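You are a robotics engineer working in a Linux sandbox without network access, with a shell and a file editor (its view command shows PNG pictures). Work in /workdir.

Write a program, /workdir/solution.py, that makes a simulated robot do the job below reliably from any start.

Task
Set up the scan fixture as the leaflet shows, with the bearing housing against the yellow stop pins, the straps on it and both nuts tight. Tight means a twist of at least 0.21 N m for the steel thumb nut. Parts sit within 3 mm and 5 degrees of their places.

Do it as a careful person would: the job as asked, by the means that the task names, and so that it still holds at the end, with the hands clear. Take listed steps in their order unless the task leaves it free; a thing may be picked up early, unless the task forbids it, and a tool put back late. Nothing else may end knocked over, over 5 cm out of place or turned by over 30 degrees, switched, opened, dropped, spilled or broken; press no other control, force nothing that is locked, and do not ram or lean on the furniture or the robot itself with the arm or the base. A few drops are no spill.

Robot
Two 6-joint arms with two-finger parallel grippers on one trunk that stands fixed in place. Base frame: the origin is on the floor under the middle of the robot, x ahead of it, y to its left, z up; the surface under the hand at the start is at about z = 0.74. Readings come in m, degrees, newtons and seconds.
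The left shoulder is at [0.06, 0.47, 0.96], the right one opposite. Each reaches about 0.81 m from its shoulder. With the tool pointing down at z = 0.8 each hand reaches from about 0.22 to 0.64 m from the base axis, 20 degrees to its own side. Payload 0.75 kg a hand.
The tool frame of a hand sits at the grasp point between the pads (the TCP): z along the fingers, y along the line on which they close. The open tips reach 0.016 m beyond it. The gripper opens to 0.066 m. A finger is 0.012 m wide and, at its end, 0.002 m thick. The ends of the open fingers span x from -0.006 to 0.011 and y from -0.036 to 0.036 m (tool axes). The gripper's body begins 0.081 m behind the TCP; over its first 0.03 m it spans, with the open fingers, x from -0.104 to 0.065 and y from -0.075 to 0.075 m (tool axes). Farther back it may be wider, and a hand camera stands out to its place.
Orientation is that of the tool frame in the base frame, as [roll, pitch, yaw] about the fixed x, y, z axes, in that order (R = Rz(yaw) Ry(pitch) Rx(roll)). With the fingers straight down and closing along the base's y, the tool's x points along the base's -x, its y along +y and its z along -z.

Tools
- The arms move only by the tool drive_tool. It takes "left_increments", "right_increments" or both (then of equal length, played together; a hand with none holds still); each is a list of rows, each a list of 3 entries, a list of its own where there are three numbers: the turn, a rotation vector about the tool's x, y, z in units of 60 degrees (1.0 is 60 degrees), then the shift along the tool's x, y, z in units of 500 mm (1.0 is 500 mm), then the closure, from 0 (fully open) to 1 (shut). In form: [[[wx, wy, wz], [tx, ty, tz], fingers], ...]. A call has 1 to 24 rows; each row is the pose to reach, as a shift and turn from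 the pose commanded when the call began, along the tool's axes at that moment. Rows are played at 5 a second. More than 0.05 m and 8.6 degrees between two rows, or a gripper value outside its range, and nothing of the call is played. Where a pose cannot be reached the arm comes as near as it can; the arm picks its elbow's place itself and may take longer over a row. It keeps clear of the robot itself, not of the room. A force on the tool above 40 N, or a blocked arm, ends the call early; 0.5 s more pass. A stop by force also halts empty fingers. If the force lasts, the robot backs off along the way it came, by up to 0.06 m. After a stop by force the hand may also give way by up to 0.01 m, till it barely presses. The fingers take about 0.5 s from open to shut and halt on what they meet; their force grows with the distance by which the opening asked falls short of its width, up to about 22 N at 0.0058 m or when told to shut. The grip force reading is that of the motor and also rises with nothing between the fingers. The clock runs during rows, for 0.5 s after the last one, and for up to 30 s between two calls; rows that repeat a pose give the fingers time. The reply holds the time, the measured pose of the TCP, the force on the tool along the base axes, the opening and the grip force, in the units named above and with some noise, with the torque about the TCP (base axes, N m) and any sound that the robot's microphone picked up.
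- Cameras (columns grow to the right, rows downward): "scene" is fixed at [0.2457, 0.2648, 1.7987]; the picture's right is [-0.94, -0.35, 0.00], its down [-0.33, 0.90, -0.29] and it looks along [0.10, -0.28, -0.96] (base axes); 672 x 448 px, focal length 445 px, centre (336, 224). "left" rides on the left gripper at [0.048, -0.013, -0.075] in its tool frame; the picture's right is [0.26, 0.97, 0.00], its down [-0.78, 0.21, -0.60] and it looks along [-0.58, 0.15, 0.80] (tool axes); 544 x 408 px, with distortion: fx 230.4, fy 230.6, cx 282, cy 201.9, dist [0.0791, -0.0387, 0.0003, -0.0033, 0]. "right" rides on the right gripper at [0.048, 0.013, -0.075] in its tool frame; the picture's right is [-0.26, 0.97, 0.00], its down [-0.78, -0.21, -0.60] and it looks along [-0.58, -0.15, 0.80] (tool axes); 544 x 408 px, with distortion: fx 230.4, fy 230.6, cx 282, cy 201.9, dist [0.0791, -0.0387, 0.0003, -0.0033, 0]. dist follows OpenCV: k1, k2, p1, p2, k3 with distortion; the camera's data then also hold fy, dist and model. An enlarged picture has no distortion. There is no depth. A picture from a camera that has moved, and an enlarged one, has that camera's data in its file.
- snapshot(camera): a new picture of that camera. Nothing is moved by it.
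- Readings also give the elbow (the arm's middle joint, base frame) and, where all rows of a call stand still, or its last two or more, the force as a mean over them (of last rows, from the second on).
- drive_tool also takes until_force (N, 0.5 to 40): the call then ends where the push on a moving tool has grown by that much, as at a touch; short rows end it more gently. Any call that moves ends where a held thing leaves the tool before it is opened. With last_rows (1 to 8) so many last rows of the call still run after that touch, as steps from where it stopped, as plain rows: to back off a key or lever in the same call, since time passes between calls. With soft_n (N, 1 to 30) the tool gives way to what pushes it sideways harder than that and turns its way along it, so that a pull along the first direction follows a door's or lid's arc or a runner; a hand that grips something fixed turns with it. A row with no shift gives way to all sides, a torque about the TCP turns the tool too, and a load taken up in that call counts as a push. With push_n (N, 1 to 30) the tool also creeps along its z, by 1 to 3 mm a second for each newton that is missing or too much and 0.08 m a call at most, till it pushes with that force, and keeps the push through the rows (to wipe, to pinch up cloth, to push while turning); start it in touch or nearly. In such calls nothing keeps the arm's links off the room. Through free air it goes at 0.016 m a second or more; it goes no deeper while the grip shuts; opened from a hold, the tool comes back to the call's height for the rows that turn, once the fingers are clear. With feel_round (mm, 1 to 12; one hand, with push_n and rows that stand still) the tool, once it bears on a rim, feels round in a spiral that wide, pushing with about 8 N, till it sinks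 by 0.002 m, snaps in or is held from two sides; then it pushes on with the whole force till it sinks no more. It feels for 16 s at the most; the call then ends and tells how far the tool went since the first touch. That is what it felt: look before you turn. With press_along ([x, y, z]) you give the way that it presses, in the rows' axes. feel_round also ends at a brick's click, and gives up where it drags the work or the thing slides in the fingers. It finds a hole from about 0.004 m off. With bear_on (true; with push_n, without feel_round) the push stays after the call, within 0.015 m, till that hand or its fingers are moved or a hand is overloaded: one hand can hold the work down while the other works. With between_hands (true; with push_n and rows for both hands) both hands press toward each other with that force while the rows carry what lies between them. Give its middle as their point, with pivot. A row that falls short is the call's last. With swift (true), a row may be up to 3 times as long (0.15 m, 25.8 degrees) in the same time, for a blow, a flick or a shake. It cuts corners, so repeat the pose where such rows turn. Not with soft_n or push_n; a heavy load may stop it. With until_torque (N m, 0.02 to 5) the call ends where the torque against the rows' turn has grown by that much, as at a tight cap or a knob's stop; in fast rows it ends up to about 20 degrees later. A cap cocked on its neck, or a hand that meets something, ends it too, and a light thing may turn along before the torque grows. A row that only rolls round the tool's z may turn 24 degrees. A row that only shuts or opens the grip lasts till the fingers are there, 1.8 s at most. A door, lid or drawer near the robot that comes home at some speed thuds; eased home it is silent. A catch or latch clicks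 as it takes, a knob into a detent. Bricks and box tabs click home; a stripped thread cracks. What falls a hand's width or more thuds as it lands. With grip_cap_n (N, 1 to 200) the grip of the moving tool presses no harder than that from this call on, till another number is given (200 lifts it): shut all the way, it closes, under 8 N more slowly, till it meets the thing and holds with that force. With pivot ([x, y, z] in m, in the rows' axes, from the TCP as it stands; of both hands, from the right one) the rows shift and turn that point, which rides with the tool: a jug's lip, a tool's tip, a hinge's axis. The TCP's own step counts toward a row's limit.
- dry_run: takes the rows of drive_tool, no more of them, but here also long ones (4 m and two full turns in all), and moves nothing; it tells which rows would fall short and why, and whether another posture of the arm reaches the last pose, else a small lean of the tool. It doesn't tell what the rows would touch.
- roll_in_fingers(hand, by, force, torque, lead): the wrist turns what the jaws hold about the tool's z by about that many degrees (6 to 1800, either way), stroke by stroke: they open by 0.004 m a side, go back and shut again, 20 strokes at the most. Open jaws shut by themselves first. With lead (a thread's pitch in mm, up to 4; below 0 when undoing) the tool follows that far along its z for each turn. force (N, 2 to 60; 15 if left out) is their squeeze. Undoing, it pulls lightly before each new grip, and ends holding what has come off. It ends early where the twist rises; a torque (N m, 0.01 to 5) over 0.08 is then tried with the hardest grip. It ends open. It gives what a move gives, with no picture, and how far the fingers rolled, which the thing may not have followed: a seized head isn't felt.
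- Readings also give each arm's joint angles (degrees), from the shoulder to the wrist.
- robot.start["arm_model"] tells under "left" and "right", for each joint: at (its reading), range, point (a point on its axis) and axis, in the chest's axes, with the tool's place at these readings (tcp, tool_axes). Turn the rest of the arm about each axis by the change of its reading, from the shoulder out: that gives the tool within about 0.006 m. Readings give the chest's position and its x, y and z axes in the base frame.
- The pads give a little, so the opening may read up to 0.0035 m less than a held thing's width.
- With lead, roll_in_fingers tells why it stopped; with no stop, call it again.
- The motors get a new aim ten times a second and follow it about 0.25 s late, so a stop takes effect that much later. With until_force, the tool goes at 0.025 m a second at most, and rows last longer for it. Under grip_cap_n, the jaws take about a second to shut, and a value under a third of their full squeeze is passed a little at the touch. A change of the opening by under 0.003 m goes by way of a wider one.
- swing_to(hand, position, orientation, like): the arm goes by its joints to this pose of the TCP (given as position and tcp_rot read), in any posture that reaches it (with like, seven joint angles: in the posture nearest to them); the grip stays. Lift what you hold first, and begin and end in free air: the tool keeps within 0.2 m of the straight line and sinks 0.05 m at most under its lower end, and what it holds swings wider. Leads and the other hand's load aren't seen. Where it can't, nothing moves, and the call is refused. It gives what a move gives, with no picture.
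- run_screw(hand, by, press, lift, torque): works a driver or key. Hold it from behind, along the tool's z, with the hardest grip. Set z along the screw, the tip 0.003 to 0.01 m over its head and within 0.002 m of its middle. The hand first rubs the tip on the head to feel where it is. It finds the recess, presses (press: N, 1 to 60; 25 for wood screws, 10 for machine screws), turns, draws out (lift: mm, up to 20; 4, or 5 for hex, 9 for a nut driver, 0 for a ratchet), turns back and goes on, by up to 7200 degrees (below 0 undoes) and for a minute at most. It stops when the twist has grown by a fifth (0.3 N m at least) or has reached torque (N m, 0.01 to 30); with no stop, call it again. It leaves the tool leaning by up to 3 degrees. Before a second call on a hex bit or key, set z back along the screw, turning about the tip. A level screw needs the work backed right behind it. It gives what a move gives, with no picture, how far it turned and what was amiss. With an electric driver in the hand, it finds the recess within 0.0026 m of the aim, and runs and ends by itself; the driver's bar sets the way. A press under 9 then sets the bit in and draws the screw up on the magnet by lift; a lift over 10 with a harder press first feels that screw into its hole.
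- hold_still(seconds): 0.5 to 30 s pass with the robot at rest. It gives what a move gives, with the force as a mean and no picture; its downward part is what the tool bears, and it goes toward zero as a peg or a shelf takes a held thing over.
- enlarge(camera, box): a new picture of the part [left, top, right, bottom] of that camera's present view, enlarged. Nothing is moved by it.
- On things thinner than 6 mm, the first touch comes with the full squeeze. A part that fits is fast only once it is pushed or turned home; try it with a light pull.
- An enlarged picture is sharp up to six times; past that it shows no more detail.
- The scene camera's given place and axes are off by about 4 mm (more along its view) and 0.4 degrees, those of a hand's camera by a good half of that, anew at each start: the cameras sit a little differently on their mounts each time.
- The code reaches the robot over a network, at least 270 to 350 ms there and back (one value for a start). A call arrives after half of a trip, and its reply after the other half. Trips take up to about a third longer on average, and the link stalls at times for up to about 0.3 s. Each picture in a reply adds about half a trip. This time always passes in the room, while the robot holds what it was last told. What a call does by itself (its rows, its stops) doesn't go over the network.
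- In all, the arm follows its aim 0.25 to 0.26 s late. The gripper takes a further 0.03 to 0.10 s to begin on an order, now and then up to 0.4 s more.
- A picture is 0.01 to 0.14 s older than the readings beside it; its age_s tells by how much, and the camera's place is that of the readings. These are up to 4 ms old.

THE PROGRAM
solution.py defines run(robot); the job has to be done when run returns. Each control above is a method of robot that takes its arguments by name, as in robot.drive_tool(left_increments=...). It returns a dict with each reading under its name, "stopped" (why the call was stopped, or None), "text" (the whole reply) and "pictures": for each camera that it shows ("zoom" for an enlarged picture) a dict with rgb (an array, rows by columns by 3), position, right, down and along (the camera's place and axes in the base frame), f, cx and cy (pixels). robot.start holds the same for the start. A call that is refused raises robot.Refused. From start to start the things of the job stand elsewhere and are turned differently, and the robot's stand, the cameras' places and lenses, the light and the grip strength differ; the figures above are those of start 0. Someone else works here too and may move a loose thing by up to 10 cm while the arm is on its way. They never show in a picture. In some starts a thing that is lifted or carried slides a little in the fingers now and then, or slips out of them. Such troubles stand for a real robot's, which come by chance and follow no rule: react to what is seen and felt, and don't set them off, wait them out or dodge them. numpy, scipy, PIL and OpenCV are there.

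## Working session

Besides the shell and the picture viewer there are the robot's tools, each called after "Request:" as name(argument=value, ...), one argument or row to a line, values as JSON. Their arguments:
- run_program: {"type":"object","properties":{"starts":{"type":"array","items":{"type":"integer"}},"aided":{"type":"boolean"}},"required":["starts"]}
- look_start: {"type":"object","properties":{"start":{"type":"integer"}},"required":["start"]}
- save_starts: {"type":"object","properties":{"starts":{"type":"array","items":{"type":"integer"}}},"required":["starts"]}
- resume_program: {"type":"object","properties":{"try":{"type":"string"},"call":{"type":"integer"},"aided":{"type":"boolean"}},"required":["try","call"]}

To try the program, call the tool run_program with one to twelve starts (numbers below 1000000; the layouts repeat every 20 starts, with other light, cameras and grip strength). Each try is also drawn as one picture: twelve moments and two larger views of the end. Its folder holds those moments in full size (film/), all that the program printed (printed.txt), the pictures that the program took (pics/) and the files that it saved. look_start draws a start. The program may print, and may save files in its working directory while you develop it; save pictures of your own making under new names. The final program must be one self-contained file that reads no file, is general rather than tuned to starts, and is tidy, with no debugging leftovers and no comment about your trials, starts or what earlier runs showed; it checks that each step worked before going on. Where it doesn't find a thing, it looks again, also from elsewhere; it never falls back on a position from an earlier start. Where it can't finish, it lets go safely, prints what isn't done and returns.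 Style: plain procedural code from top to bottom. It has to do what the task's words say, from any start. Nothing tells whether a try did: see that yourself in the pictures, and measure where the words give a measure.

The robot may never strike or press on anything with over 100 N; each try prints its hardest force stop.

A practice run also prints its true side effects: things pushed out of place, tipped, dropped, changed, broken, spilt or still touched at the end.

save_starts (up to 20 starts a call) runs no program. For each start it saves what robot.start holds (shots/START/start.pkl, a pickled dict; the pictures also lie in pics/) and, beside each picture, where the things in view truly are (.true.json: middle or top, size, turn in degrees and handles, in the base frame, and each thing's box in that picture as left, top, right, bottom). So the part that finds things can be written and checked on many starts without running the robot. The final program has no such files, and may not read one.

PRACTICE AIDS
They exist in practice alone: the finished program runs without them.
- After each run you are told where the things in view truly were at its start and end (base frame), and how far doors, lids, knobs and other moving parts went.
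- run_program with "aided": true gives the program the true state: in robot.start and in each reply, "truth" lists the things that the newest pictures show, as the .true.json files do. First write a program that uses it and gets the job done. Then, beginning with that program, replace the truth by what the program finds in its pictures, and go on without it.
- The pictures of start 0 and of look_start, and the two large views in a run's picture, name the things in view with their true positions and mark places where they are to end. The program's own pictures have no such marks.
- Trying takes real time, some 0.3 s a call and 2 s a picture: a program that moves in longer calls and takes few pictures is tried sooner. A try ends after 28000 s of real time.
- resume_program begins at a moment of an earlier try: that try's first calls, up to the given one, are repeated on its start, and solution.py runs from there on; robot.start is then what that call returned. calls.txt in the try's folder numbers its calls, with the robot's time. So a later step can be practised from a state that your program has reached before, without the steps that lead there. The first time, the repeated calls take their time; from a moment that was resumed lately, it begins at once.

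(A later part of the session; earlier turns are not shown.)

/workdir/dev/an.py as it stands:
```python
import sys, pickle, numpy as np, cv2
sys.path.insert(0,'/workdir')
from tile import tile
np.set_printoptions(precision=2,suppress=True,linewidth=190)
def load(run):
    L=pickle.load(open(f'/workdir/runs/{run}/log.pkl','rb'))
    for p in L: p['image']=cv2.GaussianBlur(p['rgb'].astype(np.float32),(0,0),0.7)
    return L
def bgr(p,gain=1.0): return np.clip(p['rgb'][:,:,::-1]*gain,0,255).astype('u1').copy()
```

```bash
cd /workdir; cat dev/shapes.py dev/find.py
```

```text
# ---------------------------------------------------------------- the shapes of the parts

def shape(outer, bore=(), marks=(), box=None):
    """A turned body from (radius, height) pairs in mm, over the face on which it sits, with a block (two corners)."""
    outer, bore, marks = (np.reshape(pairs, (-1, 2)) / 1000 for pairs in (outer, bore, marks))
    return dict(outer=outer, bore=bore, marks=marks, box=None if box is None else np.array(box) / 1000,
                radius=outer[:, 0].max(), foot=outer[0, 1], top=outer[-1, 1])


SHAPES = {
    'post': shape([(3, -11), (4, -10), (4, 0), (8, 0), (8, 22.7), (12, 22.7), (12, 36.8), (11, 37.9)],
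                  marks=[(4, 37.9), (9, 37.9)]),
    'pin': shape([(3, -11), (4, -10), (4, 0), (7.6, 0), (7.6, 49.7), (5.7, 51.7)]),
    'standoff': shape([(3, -11), (4, -10), (4, 0), (8.95, 0), (8.95, 25.7)], [(4.25, 14), (4.25, 24.8), (5.3, 25.7)]),
    'sleeve': shape([(10.95, 0), (10.95, 43.8)], [(4.5, 0), (4.5, 43), (5.6, 43.8)]),
    'strap': shape([(12, 0), (12, 9.5)], [(4.55, 0), (4.55, 8.7), (5.6, 9.5)], box=[(8, -8.8, 0), (49.7, 8.8, 8.5)]),
    'housing': shape([(21.5, 5.3), (21.5, 41)], [(16, 0), (16, 41)], box=[(-72, -72, 0), (72, 72, 5.3)]),
    'nut': shape([(8, 0), (8, 6.5), (13.4, 6.5), (13.4, 17.2)], [(4.7, 0), (4.7, 17.2)]),
    'button': shape([(3, -9), (4, -8), (4, 0), (8, 0), (8, 8.7), (5, 11.8)]),
    'stud': shape([(4, 0), (4, 68), (3, 69)]),
}

# A finger in mm, as (x from, x to, thickness, z) in the tool frame, and the blocks of the gripper's body.
FINGER = np.array([(-1.5, 8.5, 2.5, 16), (-6.5, 21, 13, -25), (-11, 31, 26, -52), (-8, 28, 40, -62), (-8, 28, 42, -81)])
FINGERTIP = np.array([(-3.6, 0, 1), (-1.1, 0, 16), (8.5, 0, 16), (8.5, 2.8, 16), (12.4, 6.6, 1)])
BODY = np.array([[(-30, -75, -111), (35, 75, -81)], [(35, -28, -111), (65, 28, -78)], [(-104, -30, -160), (-30, 30, -90)]])


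def block(low, high, step):
    """Points that fill a block."""
    spans = [np.linspace(a, b, int(np.ceil(abs(b - a) / step)) + 1) for a, b in zip(low, high)]
    return np.stack(np.meshgrid(*spans), -1).reshape(-1, 3)


def finger_points(opening, margin=0.0):
    """Points of the finger on the tool's +y side, slice by slice from its tip."""
    slices = []
    for z in np.r_[16:-25:-4, -25:-82:-7]:
        low, high, thick = (np.interp(-z, -FINGER[:, 3], FINGER[:, k]) for k in range(3))
        slices.append(block((low - margin, -margin, z + margin), (high + margin, thick + margin, z + margin), 6 - z / 10))
    return [points / 1000 + [0, opening / 2, 0] for points in slices]


def inside(form, points, skin=0.0002):
    """Which points, given in the shape's own frame, lie within it."""
    radius, height = np.hypot(points[..., 0], points[..., 1]), points[..., 2]
    within = radius < np.interp(height, *form['outer'].T[::-1], left=0, right=0) - skin
    if form['box'] is not None:
        within |= ((points > form['box'][0] + skin) & (points < form['box'][1] - skin)).all(-1)
    if len(form['bore']):
        within &= radius > np.interp(height, *form['bore'].T[::-1], left=0) + skin
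    return within


def outline(form, eye):
    """Points on the edges and contours of a shape for an eye in its own frame, and the edges' directions there."""
    points, ways = [], []

    def stroke(start, end):
        count = int(np.clip(np.linalg.norm(end - start) / 0.0015, 1, 30))
        points.append(start + (end - start) * ((np.arange(count) + 0.5) / count)[:, None])
        ways.append(np.tile(unit(end - start), (count, 1)))

    for radius, height in np.vstack([form['outer'], form['bore'][1:], form['marks']]):
        around = circle(int(np.clip(radius * 4000, 12, 60)))
        points.append(around * radius + UP * height)
        ways.append(np.cross(UP, around))
    for (low_radius, low), (high_radius, high) in zip(form['outer'], form['outer'][1:]):
        reach = low_radius + (high_radius - low_radius) * (eye[2] - low) / max(high - low, 1e-6)
        if high - low > 0.002 and abs(reach) < np.hypot(*eye[:2]):
            for sign in (-1, 1):
                out = about_z(np.arctan2(eye[1], eye[0]) + sign * np.arccos(reach / np.hypot(*eye[:2])))[:, 0]
                stroke(out * low_radius + UP * low, out * high_radius + UP * high)
    if form['box'] is not None:
        for corner in np.ndindex(2, 2, 2):
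            for step in np.eye(3, dtype=int)[np.array(corner) == 0]:
                stroke(form['box'][corner, range(3)], form['box'][corner + step, range(3)])
    return np.vstack(points), np.vstack(ways)


def sight_lines(points, eye):
    return points[:, None] + unit(eye - points)[:, None] * np.r_[0.0006, 0.001:0.09:0.0012][:, None]


def behind_fingers(picture, points, gap):
    """Which points of a held part the fingers hide."""
    offset, axes = S[picture['camera']]['seen_mount']
    local = offset + (points - picture['pose'][0]) @ picture['pose'][1] @ axes.T
    x, y, z = np.moveaxis(sight_lines(local, offset) * 1000, -1, 0)
    low, high, thick = (np.interp(-z, -FINGER[:, 3], FINGER[:, k]) for k in range(3))
    outward = np.abs(y) - gap * 500
    return ((-60 < z) & (z < 17.5) & (low - 1 < x) & (x < high + 1) & (-0.7 < outward) & (outward < thick + 1)).any(1)


def blocked(points, eye, things):
    """Which points are hidden from the eye by these things."""
    rays = sight_lines(points, eye)
    hidden = np.zeros(len(points), bool)
    for thing in things:
        form, (place, axes) = SHAPES[thing['kind']], thing['pose']
        size = form['top'] + (form['radius'] if form['box'] is None else 0.1)
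        near = np.linalg.norm(np.cross(place - points, unit(eye - points)), axis=1) < size
        hidden[near] |= inside(form, (rays[near] - place) @ axes).any(1)
    return hidden


def mask_fingers(picture):
    mask = np.zeros(picture['rgb'].shape[:2], np.uint8)
    slices = finger_points(picture['opening'], 1.2)
    for side in (-1, 1):
        for pair in zip(slices, slices[1:]):
            pixels = project(picture, np.vstack(pair) * [1, side, 1], S[picture['camera']]['seen_mount'])
            cv2.fillConvexPoly(mask, cv2.convexHull(np.clip(pixels, -9000, 9000).astype(np.int32)), 1)
    return mask > 0


def find_fingers(picture):
    """Where the camera truly sits on the hand, from the outline of the dark fingertips, and how well that fits."""
    mount = S[picture['camera']]['mount']
    corners = FINGERTIP / 1000 + [0, picture['opening'] / 2, 0]
    starts, ways = corners[[0, 1, 3]], np.diff(corners, axis=0)[[0, 1, 3]]
    points = (starts + ways * np.linspace(0.08, 0.92, 12)[:, None, None]).reshape(-1, 3)
    points, ways = np.vstack([points, points * [1, -1, 1]]), np.vstack([ways] * 12 + [ways * [-1, 1, -1]] * 12)
    normals = unit(project(picture, points + ways * 0.01, mount) - project(picture, points, mount))[:, ::-1] * [1, -1]
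    light = np.log(picture['image'].max(2) + 10)
    draws, shift = np.random.default_rng(0), np.zeros(3)
    for spread, width in ((0.01, 6), (0.003, 3), (0.0015, 1.5), (0.0007, 1), (0.0003, 1)):
        shifts = shift + draws.uniform(-spread, spread, (2000, 3))
        pixels = project(picture, points + shifts[:, None], mount)
        step = np.nan_to_num(sample(light, pixels + normals * width) - sample(light, pixels - normals * width))
        merit = (step / (np.abs(step) + 0.5)).mean(1)
        shift = shifts[merit.argmax()]
    return merit.max(), (mount[0] - shift, mount[1])


# ---------------------------------------------------------------- finding parts

EDGE_CONTRAST = 0.35


def seen_edges(picture, part, floor, others):
    """The part's edge points that the picture can show, their normals in it, and their number with nothing in the way."""
    place, axes = part['pose']
    eye = picture['pose'][0]
    points, ways = outline(SHAPES[part['kind']], (eye - place) @ axes)
    points, ways = place + points @ axes.T, ways @ axes.T
    facing = (points[:, 2] > floor - 0.0003) & ~blocked(points, eye, [part])
    if picture['camera'] in SIDE and S[picture['camera']]['held']:
        facing &= ~behind_fingers(picture, points, 2 * SHAPES[part['kind']]['radius'])
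    keep = facing & ~blocked(points, eye, others)
    along = project(picture, points[keep] + ways[keep] * 1e-4) - project(picture, points[keep])
    return points[keep], unit(along)[:, ::-1] * [1, -1], facing.sum()


def edge_steps(picture, pixels, normals, width):
    """How much the colour changes across each of these places."""
    change = sample(picture['edges'], pixels + normals * width) - sample(picture['edges'], pixels - normals * width)
    return np.linalg.norm(change, axis=-1)


def nearest_edges(picture, pixels, normals, reach):
    """How far along its normal each place is from an edge of the picture, whether it has one and whether it is seen."""
    steps = np.linspace(-reach, reach, 17)
    slope = edge_steps(picture, pixels[:, None] + normals[:, None] * steps[:, None], normals[:, None], 1.0)
    seen, slope = np.isfinite(slope).all(1), np.nan_to_num(slope)
    peaks = (slope[:, 1:-1] >= np.maximum(slope[:, :-2], slope[:, 2:])) * slope[:, 1:-1]
    best = (peaks * np.exp(-(steps[1:-1] / reach) ** 2)).argmax(1)
    before, at, after = (slope[np.arange(len(best)), best + k] for k in range(3))
    offset = steps[best + 1] + reach / 8 * np.clip(0.5 * (before - after) / (before - 2 * at + after - 1e-9), -1, 1)
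    return offset, seen & (peaks.max(1) > EDGE_CONTRAST), seen


def locate(picture, part, spread, floor, frame=np.eye(3), pivot=None, instead=None):
    """Fits the part to the picture, within a spread of shifts and turns along the frame's axes.

    Returns the part with its new pose and the share of its edges that were found ('match')."""
    spread, (place, axes) = np.array(spread, float), part['pose']
    pivot = place if pivot is None else pivot
    others = [thing for thing in S['things'] if thing is not part and thing is not instead]
    scale = picture['f'] / np.linalg.norm(place - picture['pose'][0])
    draws = np.random.default_rng(0)

    def moved(changes, points):
        turns = Rotation.from_rotvec(changes[:, 3:] @ frame.T).as_matrix()
        return pivot + (changes[:, :3] @ frame.T)[:, None] + (points - pivot) @ turns.transpose(0, 2, 1)

    def edges_at(change):
        turn = rot(frame @ change[3:])
        found = dict(part, pose=(moved(change[None], place[None])[0, 0], turn @ axes))
        points, normals, found['count'] = seen_edges(picture, found, floor, others)
        return found, place + (points - found['pose'][0]) @ turn, normals

    change = np.zeros(6)
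    for share, width in ((1, 0.0013), (0.35, 0.0008), (0.12, 0.0005)):
        found, points, normals = edges_at(change)
        if len(points) < 20:
            return dict(part, match=0.0)
        changes = change + draws.uniform(-1, 1, (800, 6)) * spread * share
        steps = edge_steps(picture, project(picture, moved(changes, points)), normals, max(width * scale, 1.0))
        merit = np.nan_to_num(steps / (steps + 1.5), nan=0.2).mean(1) - 0.01 * ((changes / spread) ** 2).sum(1)
        change = changes[merit.argmax()]
    for reach in (0.001, 0.0007, 0.0005, 0.0005):
        found, points, normals = edges_at(change)
        if len(points) < 20:
            return dict(part, match=0.0)
        pixels = project(picture, moved(np.vstack([change, change + np.diag(spread) * 1e-3]), points))
        offset, good, seen = nearest_edges(picture, pixels[0], normals, max(reach * scale, 2.0))
        slopes = ((pixels[1:] - pixels[0]) * normals).sum(2).T * 1e3
        noise, step = max(0.0002 * scale, 0.5), np.zeros(6)
        for _ in range(4):
            weight = good / (1 + ((offset - slopes @ step) / noise) ** 2) / (3 * noise) ** 2
            step = np.linalg.solve(slopes.T @ (slopes * weight[:, None]) + 4 * np.eye(6),
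                                   slopes.T @ (offset * weight) - 4 * change / spread)
        change = change + step * spread
    hits = good & (np.abs(offset - slopes @ step) < 1.5 * noise)
    return dict(edges_at(change)[0], match=hits.sum() / max(seen.sum(), 0.6 * found['count']))


def colours(picture, part, inner, outer):
    """The colours of a ring on the part's top face."""
    place, axes = part['pose']
    ring = circle(16) * np.linspace(inner, outer, 3)[:, None, None] + UP * SHAPES[part['kind']]['top']
    values = sample(picture['image'], project(picture, place + ring.reshape(-1, 3) @ axes.T))
    return np.median(np.nan_to_num(values), 0) + 3


def green_bar(picture, pose):
    """How much of a strap's bar in this pose the picture shows as green."""
    face = block((0.015, -0.007, 0.0085), (0.047, 0.007, 0.0085), 0.004)
    red, green, _ = sample(picture['image'], project(picture, pose[0] + face @ pose[1].T), 0).T
    return np.mean(green > 1.2 * red + 3)


def looks_right(picture, part):
    kind = part['kind']
    inner, outer = {'post': (0.0052, 0.008), 'pin': (0, 0.006), 'button': (0, 0.004), 'standoff': (0.006, 0.008),
                    'housing': (0.018, 0.02)}.get(kind, (0.0065, 0.01))
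    red, green, blue = face = colours(picture, part, inner, outer)
    middle = colours(picture, part, 0, 0.0025)
    if kind == 'standoff':
        return red > 1.4 * green and middle.max() < 0.8 * red
    if kind == 'pin':
        return blue < 0.6 * green and green > 0.65 * red
    if kind == 'strap':
        return green > 1.2 * red and green_bar(picture, part['pose']) > 0.6
    grey = face.min() > 0.65 * face.max()
    if kind == 'post':
        return middle.mean() > 1.3 * face.mean()
    if kind == 'sleeve':
        return grey and face.mean() < 0.55 * picture['bright'] and middle.mean() < face.mean()
    return grey and face.mean() > 0.3 * picture['bright']


def round_tops(picture, kind, floor, middle):
    """Places near the middle where the picture shows circles like those on top of such a part."""
    form = SHAPES[kind]
    radii = [form['radius'], *form['marks'][:, 0], *form['bore'][:1, 0]] + [0.005] * (kind == 'button')
    step = 0.0008
    grid = level_grid(np.r_[middle[:2], floor + form['top']], (0.22, 0.22), step)
    top = sample(picture['edges'], project(picture, grid))
    along, across = (np.nan_to_num(cv2.Sobel(top, -1, dx, 1 - dx, scale=0.25)) for dx in (0, 1))
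    power = (along ** 2 + across ** 2).sum(2)
    twice = ((along ** 2 - across ** 2).sum(2) / (power + 0.7), (2 * along * across).sum(2) / (power + 0.7))
    half = int(form['radius'] / step) + 3
    x, y = np.mgrid[-half:half + 1, -half:half + 1]
    band = sum(np.exp(-(np.hypot(x, y) - radius / step) ** 2) / radius for radius in radii)
    score = sum(cv2.filter2D(field, -1, band / band.sum() * wave(2 * np.arctan2(y, x)))
                for field, wave in zip(twice, (np.cos, np.sin)))
    peaks = np.argwhere((score > 0.22) & (score >= cv2.dilate(score, np.ones((13, 13)))))
    return [np.r_[grid[i, j, :2], floor] for i, j in sorted(peaks, key=lambda p: -score[tuple(p)])[:25]]


def best_yaw(picture, kind, place):
    def merit(angle):
        points, normals, _ = seen_edges(picture, dict(kind=kind, pose=(place, about_z(angle))), place[2], [])
        steps = edge_steps(picture, project(picture, points), normals, 2.5)
        colour = green_bar(picture, upright(place, angle)) if kind == 'strap' else 0
        return np.nan_to_num(steps / (steps + 1.5), nan=0.2).mean() + colour

    return max(np.radians(np.arange(0, 90, 2) if kind == 'housing' else np.arange(0, 360, 5)), key=merit)


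def standing(picture, part, reach, instead=None):
    """The part, fitted upright within reach of its supposed place, if the picture shows it there."""
    turn = 1e-6 if SHAPES[part['kind']]['box'] is None else 0.12
    found = locate(picture, part, [reach, reach, 0.0005, 1e-6, 1e-6, turn], part['pose'][0][2], instead=instead)
    return found if found['match'] > 0.5 and looks_right(picture, found) else None


def loose(kind):
    return [thing for thing in S['things'] if thing['kind'] == kind and thing['state'] == 'loose']


def forget(part):
    S['things'] = [thing for thing in S['things'] if thing is not part]


def missing(kind):
    return STOCK[kind] - sum(thing['kind'] == kind for thing in S['things'])


def take_stock(picture, kind, middle):
    """Notes the parts of this kind that stand in a rack or on the table in the picture."""
    floor = RACK if SHAPES[kind]['foot'] < 0 else TABLE
    for place in round_tops(picture, kind, floor, middle):
        part = dict(kind=kind, pose=(place, np.eye(3)), state='loose', seen=S['reply']['t'])
        known = [thing for thing in S['things'] if np.linalg.norm((thing['pose'][0] - place)[:2]) < 0.015]
        same = next((thing for thing in known if thing['kind'] == kind and thing['state'] == 'loose'), None)
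        if (known and not same) or place[0] > 0.8 or block_gaps(place[None] + UP * 0.002).min() < 0.001:
            continue
        if kind != 'strap' and not looks_right(picture, part):
            continue
        if kind == 'strap' and np.subtract(*colours(picture, part, 0.0065, 0.01)[:2]) > 0:
            continue
        if SHAPES[kind]['box'] is not None:
            part['pose'] = (place, about_z(best_yaw(picture, kind, place)))
        found = standing(picture, part, 0.002, same)
        if found and same:
            same.update(found)
        elif found and (missing(kind) > 0 or found['match'] > 0.6):
            trace('found', kind, found['pose'][0] * 1000, round(found['match'], 2))
            S['things'].append(found)
            if missing(kind) < 0:
                forget(min(loose(kind), key=lambda thing: (thing['seen'], thing['match'])))
```

```bash
cd /workdir; cat dev/plan.py dev/trace.py dev/e6.py dev/off.py
```

```text
# ---------------------------------------------------------------- planning grips

STOCK = {'post': 4, 'pin': 3, 'standoff': 3, 'sleeve': 2, 'strap': 2, 'housing': 1, 'nut': 2, 'button': 3}

# Where a part is gripped: the height on the part, and the place on the pads (tool x and z) that its axis crosses.
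GRIPS = {'post': (0.030, 0.002, 0.008), 'pin': (0.032, 0.002, 0.005), 'standoff': (0.015, 0.002, 0.007),
         'sleeve': (0.030, 0.002, 0.005), 'strap': (0.005, 0.003, 0.012), 'housing': (0.031, 0.002, 0.007),
         'nut': (0.012, 0.0, 0.009), 'button': (0.005, 0.003, 0.012)}
BODY_POINTS = np.vstack([block(low, high, 12) for low, high in BODY]) / 1000
WANTED_ROOM = 0.012
REGRIP_COST = 2.0
CLEAR_HEIGHT = 0.85


def box_gap(points, low, high):
    beyond = np.maximum(low - points, points - high)
    return np.linalg.norm(np.maximum(beyond, 0), axis=-1) + np.minimum(beyond.max(-1), 0)


def block_gaps(points):
    """Distances of points from the plate and the racks."""
    return np.array([box_gap((points - place) @ axes, -half, half) for place, axes, half in S['blocks']])


def thing_gaps(points, thing):
    form, (place, axes) = SHAPES[thing['kind']], thing['pose']
    local = (points - place) @ axes
    flat = np.stack([np.hypot(local[:, 0], local[:, 1]), local[:, 2]], 1)
    gaps = box_gap(flat, np.array([-1, 0]), np.array([form['radius'], form['top']]))
    return gaps if form['box'] is None else np.minimum(gaps, box_gap(local, *form['box']))


def gripper_points(opening):
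    finger = np.vstack(finger_points(opening))
    return np.vstack([finger, finger * [1, -1, 1], BODY_POINTS])


def opening_for(kind):
    return min(2 * SHAPES[kind]['radius'] + (0.03 if kind == 'housing' else 0.016), FULL_OPENING)


def grip_pose(kind, place, heading, lean):
    """The tool pose that grips an upright part at this place, with the fingertips clear of what it stands on."""
    height, x, z = GRIPS[kind]
    axes = tool_axes(heading, lean)
    height = max(height, (0.009 - x) * np.sin(lean) + (0.016 - z) * np.cos(lean) + 0.001)
    return place + UP * height - axes @ [x, 0, z], axes


def rise_for(kind, place):
    """How far a part must be lifted to come free."""
    if any(np.linalg.norm((place - stud)[:2]) < 0.01 for stud in STUDS):
        return STUDS[0][2] + SHAPES['stud']['top'] - place[2]
    return -SHAPES[kind]['foot']


def grip_cost(hand, part, place, heading, lean, points, bound):
    """What speaks against gripping the part at this place in this way; infinite if it can't be done within the bound."""
    pose = grip_pose(part['kind'], place, heading, lean)
    reach = max(stretch(hand, raised(pose, height)) for height in (0, rise_for(part['kind'], place) + 0.01))
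    off = wrap(heading - bearing(hand, place))
    cost = 60 * max(reach - 0.585, 0) + 1.5 * lean ** 2 + 0.1 * off ** 2 + (lean * off) ** 2
    if reach > STRETCH or abs(off) > np.radians(150) or cost > bound:
        return np.inf
    q = nominal_joints(hand, *pose)
    if not 0.4 < q[4] < 2.0 or abs(q[5]) > 2.8:
        return np.inf
    points = pose[0] + points @ pose[1].T
    cost += 100 * (points[:, 0] - 0.725 - 0.2 * (points[:, 2] - TABLE))[np.abs(points[:, 1]) < 0.35].max(initial=0)
    room = points[-len(BODY_POINTS):, 2].min() - RACK
    points = points[points[:, 2] < CLEAR_HEIGHT]
    for thing in S['things']:
        if thing is not part and 0.01 < np.linalg.norm((thing['pose'][0] - place)[:2]) < 0.22:
            beside = thing['kind'] == 'housing' and place[2] > thing['pose'][0][2] + 0.003
            room = thing_gaps(points + UP * WANTED_ROOM * beside, thing).min(initial=room)
    if place[2] < PLATE[2] - 0.003:
        room = block_gaps(points).min(initial=room)
    return cost + 3 * max(1 - room / WANTED_ROOM, 0) ** 2 if room > 0.001 else np.inf


def plan_grip(hand, part, start, end, final, bound=np.inf):
    """The best way for one hand to take a part from one upright pose to another: cost, lean and both headings."""
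    kind = part['kind']
    points = gripper_points(opening_for(kind))
    fan = np.radians(sorted(range(-90, 91, 10), key=abs))

    def cheapest(place, lean, limit):
        found = (np.inf, 0)
        for heading in bearing(hand, place) + fan:
            found = min(found, (grip_cost(hand, part, place, heading, lean, points, min(limit, found[0])), heading))
        return found

    best = (np.inf, 0, 0, 0)
    for lean in np.radians([0, 1.5, 3] if kind == 'nut' and final else np.arange(0, 46, 3)):
        limit = min(best[0], bound) - 1.5 * lean ** 2
        if SHAPES[kind]['box'] is None:
            put = cheapest(end[0], lean, limit)
            take = cheapest(start[0], lean, limit) if put[0] < limit else put
            best = min(best, (take[0] + put[0], lean, take[1], put[1]))
            continue
        choices = [(heading, 0) for heading in bearing(hand, start[0]) + fan]
        if kind == 'strap':
            askew = np.radians([0, 10, -10, 20, -20] + [30, -30, 40, -40] * (not final))
            choices = [(yaw_of(start) + flip + angle, 4 * angle ** 2) for angle in askew for flip in (0, np.pi)]
        for heading, cost in choices:
            onward = heading + yaw_of(end) - yaw_of(start)
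            for place, facing in ((end[0], onward), (start[0], heading)):
                if np.isfinite(cost):
                    cost += grip_cost(hand, part, place, facing, lean, points, min(best[0], bound) - cost)
            best = min(best, (cost, lean, heading, onward))
    return best


def yaw_of(pose):
    return np.arctan2(pose[1][1, 0], pose[1][0, 0])


def resting_places(part):
    """Free places that both hands reach, where a part can stand between two grips."""
    form = SHAPES[part['kind']]
    if form['foot'] < 0:
        places = HOLES[(HOLES[:, 0] < 0.5) & ((HOLE_MARKS == 'plain') | (part['kind'] == 'post'))]
    else:
        places = [np.array([x, y, TABLE]) for x, y in ((0.38, 0), (0.34, -0.03), (0.39, -0.06), (0.33, -0.1), (0.3, 0.01))]
    yaws = np.radians([0, 45, 90, 135, 180, -45, -90, -135] if part['kind'] == 'strap' else [0])
    for pose in ((place, about_z(yaw)) for place in places for yaw in yaws):
        body = pose[0] + outline(form, UP)[0] @ pose[1].T
        gaps = [thing_gaps(body, thing).min() for thing in S['things'] if thing is not part]
        gaps += [] if form['foot'] < 0 else [block_gaps(body).min()]
        if min(gaps) > 0.008 and np.linalg.norm(pose[0] - part['pose'][0]) > 0.01:
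            yield pose


def plan_route(parts, seat):
    """The next leg on the best way of one of these parts to the seat: the part, the hand, its grip and where it ends."""
    best = (np.inf, None, None, None, None)
    for part in parts:
        end = seat
        if part['kind'] == 'housing':
            end = upright(seat[0], np.round(yaw_of(part['pose']) / (np.pi / 2)) * np.pi / 2)
        for hand in SIDE:
            grip = plan_grip(hand, part, part['pose'], end, True, best[0])
            best = min(best, (grip[0], part, hand, grip, end), key=lambda route: route[0])
    if best[0] > REGRIP_COST:
        for rest in resting_places(parts[0]):
            onward = plan_grip(nearest_hand(seat), parts[0], rest, seat, True, best[0] - REGRIP_COST)[0] + REGRIP_COST
            for part in (part for part in parts if onward < best[0] - 0.1):
                hand = nearest_hand(part['pose'])
                grip = plan_grip(hand, part, part['pose'], rest, False, best[0] - onward)
                best = min(best, (grip[0] + onward, part, hand, grip, rest), key=lambda route: route[0])
    return best[1:] if np.isfinite(best[0]) else None


def nearest_hand(pose):
    return 'left' if pose[0][1] >= 0 else 'right'


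def hole(row, column):
    return HOLES[GRID.index((row, column))]


STUDS = [PLATE + [-0.04, 0.1, 0], PLATE + [-0.04, -0.1, 0]]


def upright(place, yaw=0.0):
    return np.array(place, float), about_z(yaw)


def seats():
    """The leaflet's steps in their order, as a kind of part and the pose in which it is to sit."""
    red = [hole(1, 0), hole(-1, -1), hole(-1, 1)]
    steps = [('standoff', upright(place)) for place in red]
    steps += [('button', upright(place + UP * SHAPES['standoff']['top'])) for place in red]
    steps += [('pin', upright(hole(*cell))) for cell in ((2, 1), (1, 2), (2, -1))]
    steps += [('sleeve', upright(stud)) for stud in STUDS]
    steps += [('housing', upright(PLATE + [0.0004, 0.0004, SHAPES['standoff']['top'] + SHAPES['button']['top']]))]
    steps += [('strap', upright(stud + UP * SHAPES['sleeve']['top'], -np.sign(stud[1]) * np.pi / 2)) for stud in STUDS]
    steps += [('nut', upright(stud + UP * (SHAPES['sleeve']['top'] + SHAPES['strap']['top']))) for stud in STUDS]
    return steps + [('post', upright(hole(*cell))) for cell in ((2, 3), (-2, 3), (2, -3), (-2, -3))]


def note_fixed_things():
    S['things'] += [dict(kind='stud', pose=upright(stud), state='fixed') for stud in STUDS]
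    S['blocks'].append((PLATE - UP * 0.01, np.eye(3), np.array([0.105, 0.145, 0.01])))


def note_rack(kinds):
    places = np.array([part['pose'][0][:2] for kind in kinds for part in loose(kind)], np.float32)
    middle, size, angle = cv2.minAreaRect(places)
    S['blocks'].append((np.r_[middle, RACK - 0.015], about_z(np.radians(angle)), np.r_[np.add(size, 0.054) / 2, 0.015]))

import pickle, copy, os, time
T0 = time.time()
LOG, CALLS, CKPT = [], [], []
np.set_printoptions(precision=2, suppress=True, linewidth=200)
TRACE = open('trace.txt', 'w')
def trace(*a):
    print('%6.1f' % S['reply']['t'], *a, file=TRACE, flush=True)
def trace_picture(p):
    LOG.append({k: v for k, v in p.items() if k not in ('image', 'hidden')})
    LOG[-1]['t'] = S['reply']['t']; LOG[-1]['tag'] = S.get('tag')
    if p['camera'] in SIDE: LOG[-1]['arm'] = {k: S[p['camera']].get(k) for k in ('errors', 'mount', 'seen_mount', 'grip')}; LOG[-1]['held'] = [i for i, t in enumerate(S['things']) if t is S[p['camera']]['held']]
    LOG[-1]['things'] = [dict(t) for t in S['things']]; LOG[-1]['blocks'] = list(S['blocks'])
def trace_call(h):
    r = S['reply']; CALLS.append(dict(t=r['t'], hand=h, aim=S[h]['aim'], q=S[h]['q'], force=r[h + '_ft_force'], torque=r[h + '_wrist_torque'], load=S[h]['load'], bias=S[h]['bias'], opening=S[h]['opening']))
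    for line in r['text'].split('\n'):
        if 'sound' in line.lower() or 'heard' in line.lower(): trace('SOUND', line)
class Counted:
    def __init__(self, robot): self.robot, self.n, self.start, self.Refused = robot, 0, robot.start, robot.Refused
    def __getattr__(self, name):
        def call(**k):
            self.n += 1
            return getattr(self.robot, name)(**k)
        return call
def checkpoint(label):
    state = copy.deepcopy({k: v for k, v in S.items() if k not in ('robot', 'reply')})
    CKPT.append(dict(label=label, n=S['robot'].n, t=S['reply']['t'], state=state, reply={k: v for k, v in S['reply'].items() if k not in ('pictures', 'truth')}))
    trace('== checkpoint', len(CKPT) - 1, label, 'call', S['robot'].n)
def restore(robot, run, index):
    c = pickle.load(open('/workdir/runs/%s/ckpt.pkl' % run, 'rb'))[index]
    S.clear(); S.update(c['state'], robot=robot, reply=c['reply']); robot.n = c['n']
    return c['label']
def run(robot):
    try: main(Counted(robot))
    except Exception:
        import traceback; traceback.print_exc(file=TRACE); print('EXCEPTION')
    finally:
        trace('wall', time.time() - T0, 'cpu', time.process_time())
        for name, data in (('calls', CALLS), ('log', LOG), ('ckpt', CKPT)): pickle.dump(data, open(name + '.pkl', 'wb'))
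def main(robot):
    begin(robot)
    note_fixed_things()
    for hand in SIDE:
        go_home(hand)
    for hand in SIDE:
        calibrate(hand)
        survey(hand, SUPPLIES[hand])
        note_rack(SUPPLIES[hand][:2])
    for index, (kind, seat) in enumerate(seats()):
        S['tag'] = kind
        checkpoint((index, kind))
        try: fit(kind, seat)
        except Trouble as t:
            trace('TROUBLE', t)
            for h in SIDE:
                if S[h]['held']:
                    part = S[h]['held']; trace('  at', held_pose(h)[0]); checkpoint((index, kind, 'dropped')); forget(part); release(h, kind); STOCK[kind] -= 1
                    S['tag'] = 'drop'; look_over(h, tool_pose(h)[0], []); photograph(h); photograph('scene')
    for hand in SIDE:
        go_home(hand)
import sys, time, json, glob; sys.path.insert(0,'/workdir/dev')
from an import *
for f in ('core','plate','shapes','find','plan'): exec(open(f'/workdir/dev/{f}.py').read())
def trace(*a): print(*a)
def use(p):
    if p['camera'] in SIDE: S[p['camera']]=dict(p['arm'],load=0,held=p['things'][p['held'][0]] if p.get('held') else None)
    S.setdefault('things',[])
    return prepared(p)
def overlay(p,parts,im=None,col=(255,0,255)):
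    im=bgr(p,1.1) if im is None else im
    for t in parts:
        pts,n,_=seen_edges(p,t,t.get('floor',0),[])
        for u in project(p,pts): cv2.circle(im,tuple(int(np.clip(x,-999,9999)*16) for x in u),8,col,-1,cv2.LINE_AA,4)
    return im
def flip(im): return im[::-1,::-1].copy()
```

```bash
cd /workdir; cat dev/act.py dev/e8.py dev/e7.py
```

```text
# ---------------------------------------------------------------- going about and looking

CALIBRATION_VIEWS = ((0.44, 0.12, 0.92, 0, 0), (0.50, 0.12, 0.89, -25, 3), (0.54, 0.03, 0.89, 0, 32),
                     (0.60, 0.12, 0.89, -10, 28), (0.42, 0.03, 0.88, 40, 10), (0.45, 0.28, 0.90, -30, 10))
SURVEY_SPOTS = {'left': ((0.40, 0.21), (0.50, 0.27), (0.62, 0.28), (0.40, 0.34), (0.46, 0.12), (0.55, 0.42), (0.32, 0.1)),
                'right': ((0.38, -0.26), (0.50, -0.26), (0.62, -0.24), (0.57, -0.40), (0.66, -0.14), (0.70, -0.34),
                          (0.43, -0.42), (0.44, -0.14), (0.30, -0.33), (0.34, -0.05))}
SUPPLIES = {'left': ('standoff', 'button', 'housing'), 'right': ('post', 'pin', 'sleeve', 'strap', 'nut')}


def held_pose(hand):
    place, axes = tool_pose(hand)
    return place + axes @ S[hand]['grip'][0], axes @ S[hand]['grip'][1]


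def note_grip(hand, pose):
    place, axes = tool_pose(hand)
    S[hand]['grip'] = (pose[0] - place) @ axes, axes.T @ pose[1]
    S[hand]['held']['pose'] = pose


def body_of(part):
    return part['pose'][0] + outline(SHAPES[part['kind']], UP)[0] @ part['pose'][1].T


def above_all(hand, pose):
    """The pose, raised until the hand and what it holds clear everything on the table."""
    points = gripper_points(FULL_OPENING)
    if S[hand]['held']:
        offset, axes = S[hand]['grip']
        points = np.vstack([points, body_of(dict(S[hand]['held'], pose=(offset, axes)))])
    return raised(pose, max(CLEAR_HEIGHT - pose[0][2] - (points @ pose[1].T)[:, 2].min(), 0))


def travel(hand, pose, opening=None):
    """Takes the hand up, across and down to a pose, with the other hand out of the way."""
    if not S[OTHER[hand]]['home']:
        go_home(OTHER[hand])
    fly(hand, pose, opening)
    S[hand]['home'] = False


def fly(hand, pose, opening=None):
    arm = S[hand]
    for _ in range(3):
        if not arm['synced']:
            move(hand, above_all(hand, tool_pose(hand)))
            synchronise(hand)
        if opening is not None and abs(arm['opening'] - opening) > 0.002 and tool_pose(hand)[0][2] < CLEAR_HEIGHT:
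            move(hand, above_all(hand, tool_pose(hand)))
        legs = (above_all(hand, tool_pose(hand)), 0.02), (above_all(hand, pose), 0.04), (pose, 0.015)
        if not follow(hand, way(hand, *legs), None if opening is None else 1 - opening / FULL_OPENING, learn=0.3):
            return
    raise Trouble('the %s arm is blocked' % hand)


def go_home(hand):
    fly(hand, (np.array([0.3, 0.42 * SIDE[hand], 1.0]), tool_axes(0, 0)))
    S[hand]['home'] = True


def calibrate_fingers(hand):
    fits = []
    for x, y, turn in ((0.3, 0.42, 0), (0.3, 0.42, -0.7), (0.3, 0.3, 0.5), (0.36, 0.42, 1.2)):
        fly(hand, (np.array([x, y * SIDE[hand], 1.0]), tool_axes(turn * SIDE[hand], 0)), FULL_OPENING)
        fits.append(find_fingers(photograph(hand, [130, 80, 430, 305])))
        trace('fingers', hand, round(fits[-1][0], 2), (S[hand]['mount'][0] - fits[-1][1][0]) * 1000)
        if fits[-1][0] > 0.52:
            break
    S[hand]['seen_mount'] = max(fits, key=lambda fit: fit[0])[1]


def calibrate(hand):
    side = SIDE[hand]
    for x, y, z, turn, lean in CALIBRATION_VIEWS * 2:
        place = np.array([x, y * side, z])
        travel(hand, (place, tool_axes(bearing(hand, place) + np.radians(turn) * side, np.radians(lean))))
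        learn_from_plate(photograph(hand), rough=True)
        if len(S[hand]['views']) == len(CALIBRATION_VIEWS):
            return
    if len(S[hand]['views']) < 3:
        raise Trouble('the %s camera does not find the hole plate' % hand)


def look_over(hand, spot, kinds, turn=0.0):
    """Looks down on a spot of the table and takes stock of these kinds of part round it."""
    spot = np.r_[spot[:2], RACK]
    offset, axes = S[hand]['mount']
    ray = axes @ unit(np.array([0, -0.4, 1]))
    for lean in np.radians(np.arange(-12, 45, 2)):
        tool = tool_axes(bearing(hand, spot) + turn, lean)
        pose = spot - tool @ (offset + ray * 0.26), tool
        if stretch(hand, pose) < 0.595:
            break
    travel(hand, pose, FULL_OPENING)
    for box in ([0, 0, 300, 225], [244, 0, 544, 225], [130, 110, 430, 335]):
        picture = photograph(hand, box)
        for kind in kinds:
            if kind != 'housing':
                take_stock(picture, kind, spot)
    if 'housing' in kinds:
        take_stock(photograph(hand), 'housing', spot)


def survey(hand, kinds):
    """Looks over one side of the table until all parts of these kinds are found."""
    for turn in (0, 0.5, -0.5):
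        for spot in SURVEY_SPOTS[hand]:
            if not any(missing(kind) for kind in kinds):
                return
            look_over(hand, spot, SUPPLIES[hand], turn)


# ---------------------------------------------------------------- taking and setting parts

def settle(hand, pose, across, height, tries=3):
    """Corrects the tool's place until it is within these distances, across and in height."""
    for _ in range(tries):
        miss = tool_pose(hand)[0] - pose[0]
        trace('   miss', miss * 1000)
        if np.hypot(*miss[:2]) < across and abs(miss[2]) < height:
            return
        move(hand, pose, 0.004, learn=0.4)


def grips(hand, kind):
    """Whether the jaws stand as they do with such a part between them."""
    return -0.0045 < S[hand]['opening'] - 2 * SHAPES[kind]['radius'] < 0.003


def take(hand, part, lean, heading):
    """Looks at the part from close by, grips it and lifts it free."""
    kind, arm = part['kind'], S[hand]
    form, (place, axes) = SHAPES[kind], part['pose']
    pose = grip_pose(kind, place, heading, lean)
    travel(hand, raised(pose, max(form['top'] + place[2] + 0.028 - pose[0][2], 0.035)), opening_for(kind))
    found = standing(close_up(hand, body_of(part), 0.012), part, 0.008)
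    if not found:
        trace('not there', kind)
        forget(part)
        return False
    trace('take', hand, kind, 'lean %.0f' % np.degrees(lean), 'moved', (found['pose'][0] - place) * 1000, round(found['match'], 2))
    heading += yaw_of(found['pose']) - yaw_of(part['pose'])
    part.update(found)
    pose = grip_pose(kind, part['pose'][0], heading, lean)
    follow(hand, way(hand, (raised(pose, 0.02), 0.01), (pose, 0.005)), learn=0.4)
    settle(hand, pose, 0.0018, 0.0013)
    send(hand, [arm['aim']], 1.0)
    trace('   shut', arm['opening'] * 1000, (tool_pose(hand)[0] - pose[0]) * 1000)
    if not grips(hand, kind):
        release(hand, kind)
        return False
    arm.update(held=part, load=0.4 * (kind == 'housing'))
    place, axes = tool_pose(hand)
    note_grip(hand, (part['pose'][0] - axes[:, 1] * ((part['pose'][0] - place) @ axes[:, 1]), part['pose'][1]))
    pose = raised((place, axes), rise_for(kind, part['pose'][0]) + 0.012)
    move(hand, pose, 0.005)
    trace('   lifted', (tool_pose(hand)[0] - pose[0]) * 1000, S['reply'][hand + '_ft_force'])
    return True


def release(hand, kind, rise=0.04):
    """Lets go without a jerk and lifts the hand straight off."""
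    pose = tool_pose(hand)
    S[hand].update(held=None, load=0.0)
    follow(hand, [S[hand]['q']], 1 - opening_for(kind) / FULL_OPENING, rest=3)
    move(hand, raised(pose, rise), 0.008)


def look_at_held(hand):
    """Measures how the part sits in the fingers, and from that where the fingers are before the camera."""
    arm, part = S[hand], S[hand]['held']
    part['pose'] = held_pose(hand)
    picture = close_up(hand, body_of(part), 0.008)
    place, axes = tool_pose(hand)
    pivot = place + axes[:, 2] * GRIPS[part['kind']][2]
    swivel = 0.003 if SHAPES[part['kind']]['box'] is None else 0.15
    level = about_z(heading_of(axes))
    found = dict(part, match=0.3)
    for slide, tilt in ((0.003, 0.06), (0.012, 0.12), (0.012, 0.5)):
        fitted = locate(picture, part, [slide, 0.002, slide, 0.01, tilt, swivel], 0, level, pivot)
        trace('   in hand', (fitted['pose'][0] - part['pose'][0]) @ level * 1000,
              np.degrees(rotvec(fitted['pose'][1] @ part['pose'][1].T) @ level), round(fitted['match'], 2))
        if fitted['match'] > found['match'] + 0.08:
            found = fitted
        if found['match'] > 0.65:
            break
    note_grip(hand, found['pose'])


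def tool_for(hand, pose, lean, heading):
    """The tool pose that gives the held part this upright pose."""
    offset, axes = S[hand]['grip']
    tool = tool_axes(heading, lean)
    tool = rot(np.cross(tool @ axes[:, 2], UP)) @ tool
    if SHAPES[S[hand]['held']['kind']]['box'] is not None:
        tool = about_z(yaw_of(pose) - yaw_of((None, tool @ axes))) @ tool
    return pose[0] - tool @ offset, tool


def bring_over(hand, pose, lean, heading):
    """Carries the held part to a little above the pose and measures its grip there."""
    travel(hand, tool_for(hand, raised(pose, 0.018), lean, heading))
    trace('   over', (held_pose(hand)[0] - pose[0]) * 1000, S['reply'][hand + '_ft_force'])
    if S[hand]['held']['kind'] != 'housing':
        learn_from_plate(photograph(hand))
    look_at_held(hand)


def thread(hand, seat, lean, heading):
    """Feeds the held part into its hole or over its stud. Returns whether it has gone in."""
    entry = raised(seat, rise_for(S[hand]['held']['kind'], seat[0]))
    shifts = [np.zeros(3)] * 3 + list(circle(6)[[0, 3, 1, 4, 2, 5]] * 0.0012)
    for attempt, shift in enumerate(shifts):
        if attempt in (2, 5):
            move(hand, tool_for(hand, raised(entry, 0.005), lean, heading), 0.003)
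            look_at_held(hand)
        pose = tool_for(hand, (entry[0] + shift, entry[1]), lean, heading)
        move(hand, raised(pose, 0.004), 0.003, learn=0.4)
        settle(hand, raised(pose, 0.004), 0.0009, 0.003, 2)
        move(hand, raised(pose, -0.003), 0.0012, force=-2 * UP)
        miss = held_pose(hand)[0] - entry[0]
        trace('   fed', miss * 1000, S['reply'][hand + '_ft_force'])
        if miss[2] < -0.0025:
            return True
    return False


def press_home(hand, seat, lean, heading, forces):
    """Pushes the held part down on its seat. Returns whether it has come to rest there."""
    for force in forces:
        pose = tool_for(hand, seat, lean, heading)
        move(hand, raised(pose, -0.0005), 0.004, force=-force * UP)
        miss = held_pose(hand)[0] - seat[0]
        trace('   pressed', miss * 1000, S['reply'][hand + '_ft_force'])
        if miss[2] < 0.0015:
            return True
    return False


def inspect(hand, part):
    """Measures a part that has just been let go. Returns how far it is off its pose, and its tilt."""
    picture = close_up(hand, body_of(part), 0.008)
    swivel = 1e-6 if SHAPES[part['kind']]['box'] is None else 0.15
    found = locate(picture, part, [0.003, 0.003, 0.004, 0.05, 0.05, swivel], part['pose'][0][2])
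    trace('   sits', (found['pose'][0] - part['pose'][0]) * 1000, np.degrees(rotvec(found['pose'][1] @ part['pose'][1].T)), round(found['match'], 2))
    return found


def set_down(hand, end, lean, heading):
    part = S[hand]['held']
    kind = part['kind']
    rise = rise_for(kind, end[0])
    start = (end[0] - [0.004, 0.004, 0], end[1]) if kind == 'housing' else end
    bring_over(hand, raised(start, rise + 0.02 * (kind == 'housing')), lean, heading)
    if rise > 0 and not thread(hand, end, lean, heading):
        raise Trouble('the %s does not go in' % kind)
    if kind == 'nut' and rise > 0:
        return tighten(hand, end)
    if kind == 'housing':
        pose = tool_for(hand, raised(start, 0.016), lean, heading)
        move(hand, pose, 0.004, learn=0.5)
        settle(hand, pose, 0.0015, 0.003)
    press_home(hand, start, lean, heading, (5, 10) if rise else (1.5, 3))
    if kind == 'housing':
        for push, force in (([0.001, -0.003, -0.001], [2, 0, -1.5]), ([0.001, 0.001, -0.001], [4, 3, -1.5])):
            move(hand, tool_for(hand, (end[0] + push, end[1]), lean, heading), 0.001, force=force)
            trace('   pushed', (held_pose(hand)[0] - end[0]) * 1000, np.degrees(yaw_of(held_pose(hand)) - yaw_of(end)), S['reply'][hand + '_ft_force'])
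    release(hand, kind)
    part['pose'] = end
    inspect(hand, part)


def roll_to(hand, angle, **options):
    """Turns the wrist alone until its joint's aim is this angle."""
    return send(hand, [np.r_[S[hand]['aim'][:5], angle]], **options)


def twist(hand):
    """The torque with which the hand turns clockwise."""
    return S['reply'][hand + '_wrist_torque'][2]


def centre_on_nut(hand, seat, angle):
    """Puts the open fingers round the nut, with the wrist's roll axis on the stud and its joint at this angle."""
    arm = S[hand]
    heading = bearing(hand, seat[0]) + SIDE[hand] * angle
    pose = seat[0] + UP * NUT_GRIP, tool_axes(heading, 0)
    if not arm['synced'] or np.linalg.norm((tool_pose(hand)[0] - pose[0])[:2]) > 0.004:
        move(hand, raised(tool_pose(hand), 0.035), 0.01)
        synchronise(hand)
        follow(hand, way(hand, (raised(pose, 0.035), 0.01), (pose, 0.006)))
    else:
        roll_to(hand, angle)
    settle(hand, pose, 0.0012, 0.002)


def nut_truth(seat):
    r = S['robot'].snapshot(camera=nearest_hand(seat))
    return [(t['centre'], t['yaw']) for t in r.get('truth', []) if 'nut' in t['name'] and abs(t['centre'][1] - seat[0][1]) < 0.01]


NUT_GRIP = 0.022


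def tighten(hand, seat):
    """Screws the held nut down, stroke by stroke."""
    nut, arm = S[hand]['held'], S[hand]
    arm['held'] = None
    clockwise = -SIDE[hand]
    set_opening(hand, 0.042)
    move(hand, (seat[0] + UP * NUT_GRIP, tool_axes(heading_of(tool_pose(hand)[1]), 0)), 0.004)
    for stroke in range(12):
        centre_on_nut(hand, seat, -clockwise * 2.6)
        send(hand, [arm['aim']], 1.0)
        before = arm['q'][5]
        stopped = roll_to(hand, clockwise * 2.6, until_torque=0.12)
        trace('   stroke', np.degrees(arm['q'][5] - before), twist(hand), arm['opening'], (tool_pose(hand)[0] - seat[0]) * 1000, nut_truth(seat))
        set_opening(hand, 0.042)
        trace('   opened', (tool_pose(hand)[0] - seat[0]) * 1000, np.degrees(arm['q'] - arm['aim']))
        if stopped:
            break
    checkpoint('seated')
    centre_on_nut(hand, seat, 0)
    free = []
    for k in range(4):
        send(hand, [np.r_[arm['aim'][:5], arm['aim'][5] + clockwise * np.radians(2)]] * 4)
        free.append((twist(hand), clockwise * np.degrees(arm['aim'][5] - arm['q'][5])))
    trace('free', np.array(free).T)
    for dx, dz in ((0, 0), (0, 0), (0.003, 0), (-0.002, 0), (0, 0.004), (0, 0)):
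        centre_on_nut(hand, (seat[0] + tool_axes(bearing(hand, seat[0]), 0)[:, 0] * -dx + UP * dz, None), 0)
        send(hand, [arm['aim']], 1.0)
        seen = []
        for k in range(11):
            send(hand, [np.r_[arm['aim'][:5], arm['aim'][5] + clockwise * np.radians(2)]] * 4)
            seen.append((twist(hand), clockwise * np.degrees(arm['aim'][5] - arm['q'][5]), arm['opening'] * 1000))
        trace('   final', dx, dz, S['reply'][hand + '_grasp_force'], (seat[0] - tool_pose(hand)[0]) @ tool_pose(hand)[1] * 1000, nut_truth(seat), '\n', np.array(seen).T)
        set_opening(hand, 0.042)
    arm['synced'] = False
    release(hand, 'nut')
    nut['pose'] = seat
    inspect(hand, nut)


def fit(kind, seat):
    """Brings a part of this kind to its seat."""
    for _ in range(8):
        if not loose(kind):
            survey('left' if kind in SUPPLIES['left'] else 'right', [kind])
        route = loose(kind) and plan_route(loose(kind), seat)
        if not route:
            raise Trouble('no %s can be found and reached' % kind)
        part, hand, (_, lean, take_heading, put_heading), end = route
        if not take(hand, part, lean, take_heading):
            continue
        set_down(hand, end, lean, put_heading)
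        if np.allclose(end[0], seat[0]):
            part['state'] = 'set'
            return
    raise Trouble('the %s could not be set' % kind)
def step(hand, degrees, rows=1, parts=1):
    arm = S[hand]; a = arm['aim']
    aims = [np.r_[a[:5], a[5] - SIDE[hand] * np.radians(degrees) * k / parts] for k in range(1, parts + 1)]
    send(hand, aims + aims[-1:] * rows)
    return twist(hand)
def yaw(seat):
    return nut_truth(seat)[0][1]
def main(robot):
    restore(robot, '015_start0', 1)
    hand = 'right'; arm = S[hand]; seat = seats()[15][1]
    def where(): return ((seat[0] - tool_pose(hand)[0]) @ tool_pose(hand)[1] * 1000)
    def bite(dx, sign=1, dz=0.0, angle=0):
        set_opening(hand, 0.042)
        centre_on_nut(hand, (seat[0] + tool_axes(bearing(hand, seat[0]) + SIDE[hand] * angle, 0)[:, 0] * -dx + UP * dz, None), angle)
        send(hand, [arm['aim']], 1.0)
        first = where(); seen = []
        for k in range(7):
            seen.append(step(hand, 4 * sign))
            if arm['opening'] < 0.0245 or abs(seen[-1]) > 0.5: break
        trace('bite', dx, sign, first.round(1), where().round(1), round(arm['opening'], 4), np.array(seen), S['reply'][hand + '_ft_force'], yaw(seat))
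    for dx in (-0.003, -0.0045, -0.006):
        bite(dx); bite(dx, angle=0.1); bite(dx, angle=0.2)
        for k in range(3):
            bite(-0.005, -1)
            if yaw(seat) > -66: break
        set_opening(hand, 0.042); centre_on_nut(hand, seat, 0); send(hand, [arm['aim']], 1.0)
        step(hand, 40, parts=2); trace('plain', yaw(seat))
    set_opening(hand, 0.042)
def main(robot):
    index = restore(robot, '012_start0', 14)[0]
    for hand in SIDE:
        go_home(hand)
        old = S[hand]['mount'][0]
        calibrate_fingers(hand)
        S[hand]['errors'][11:14] += old - S[hand]['seen_mount'][0]
    for index, (kind, seat) in list(enumerate(seats()))[index + 1:index + 2]:
        S['tag'] = kind
        checkpoint((index, kind))
        fit(kind, seat)
```

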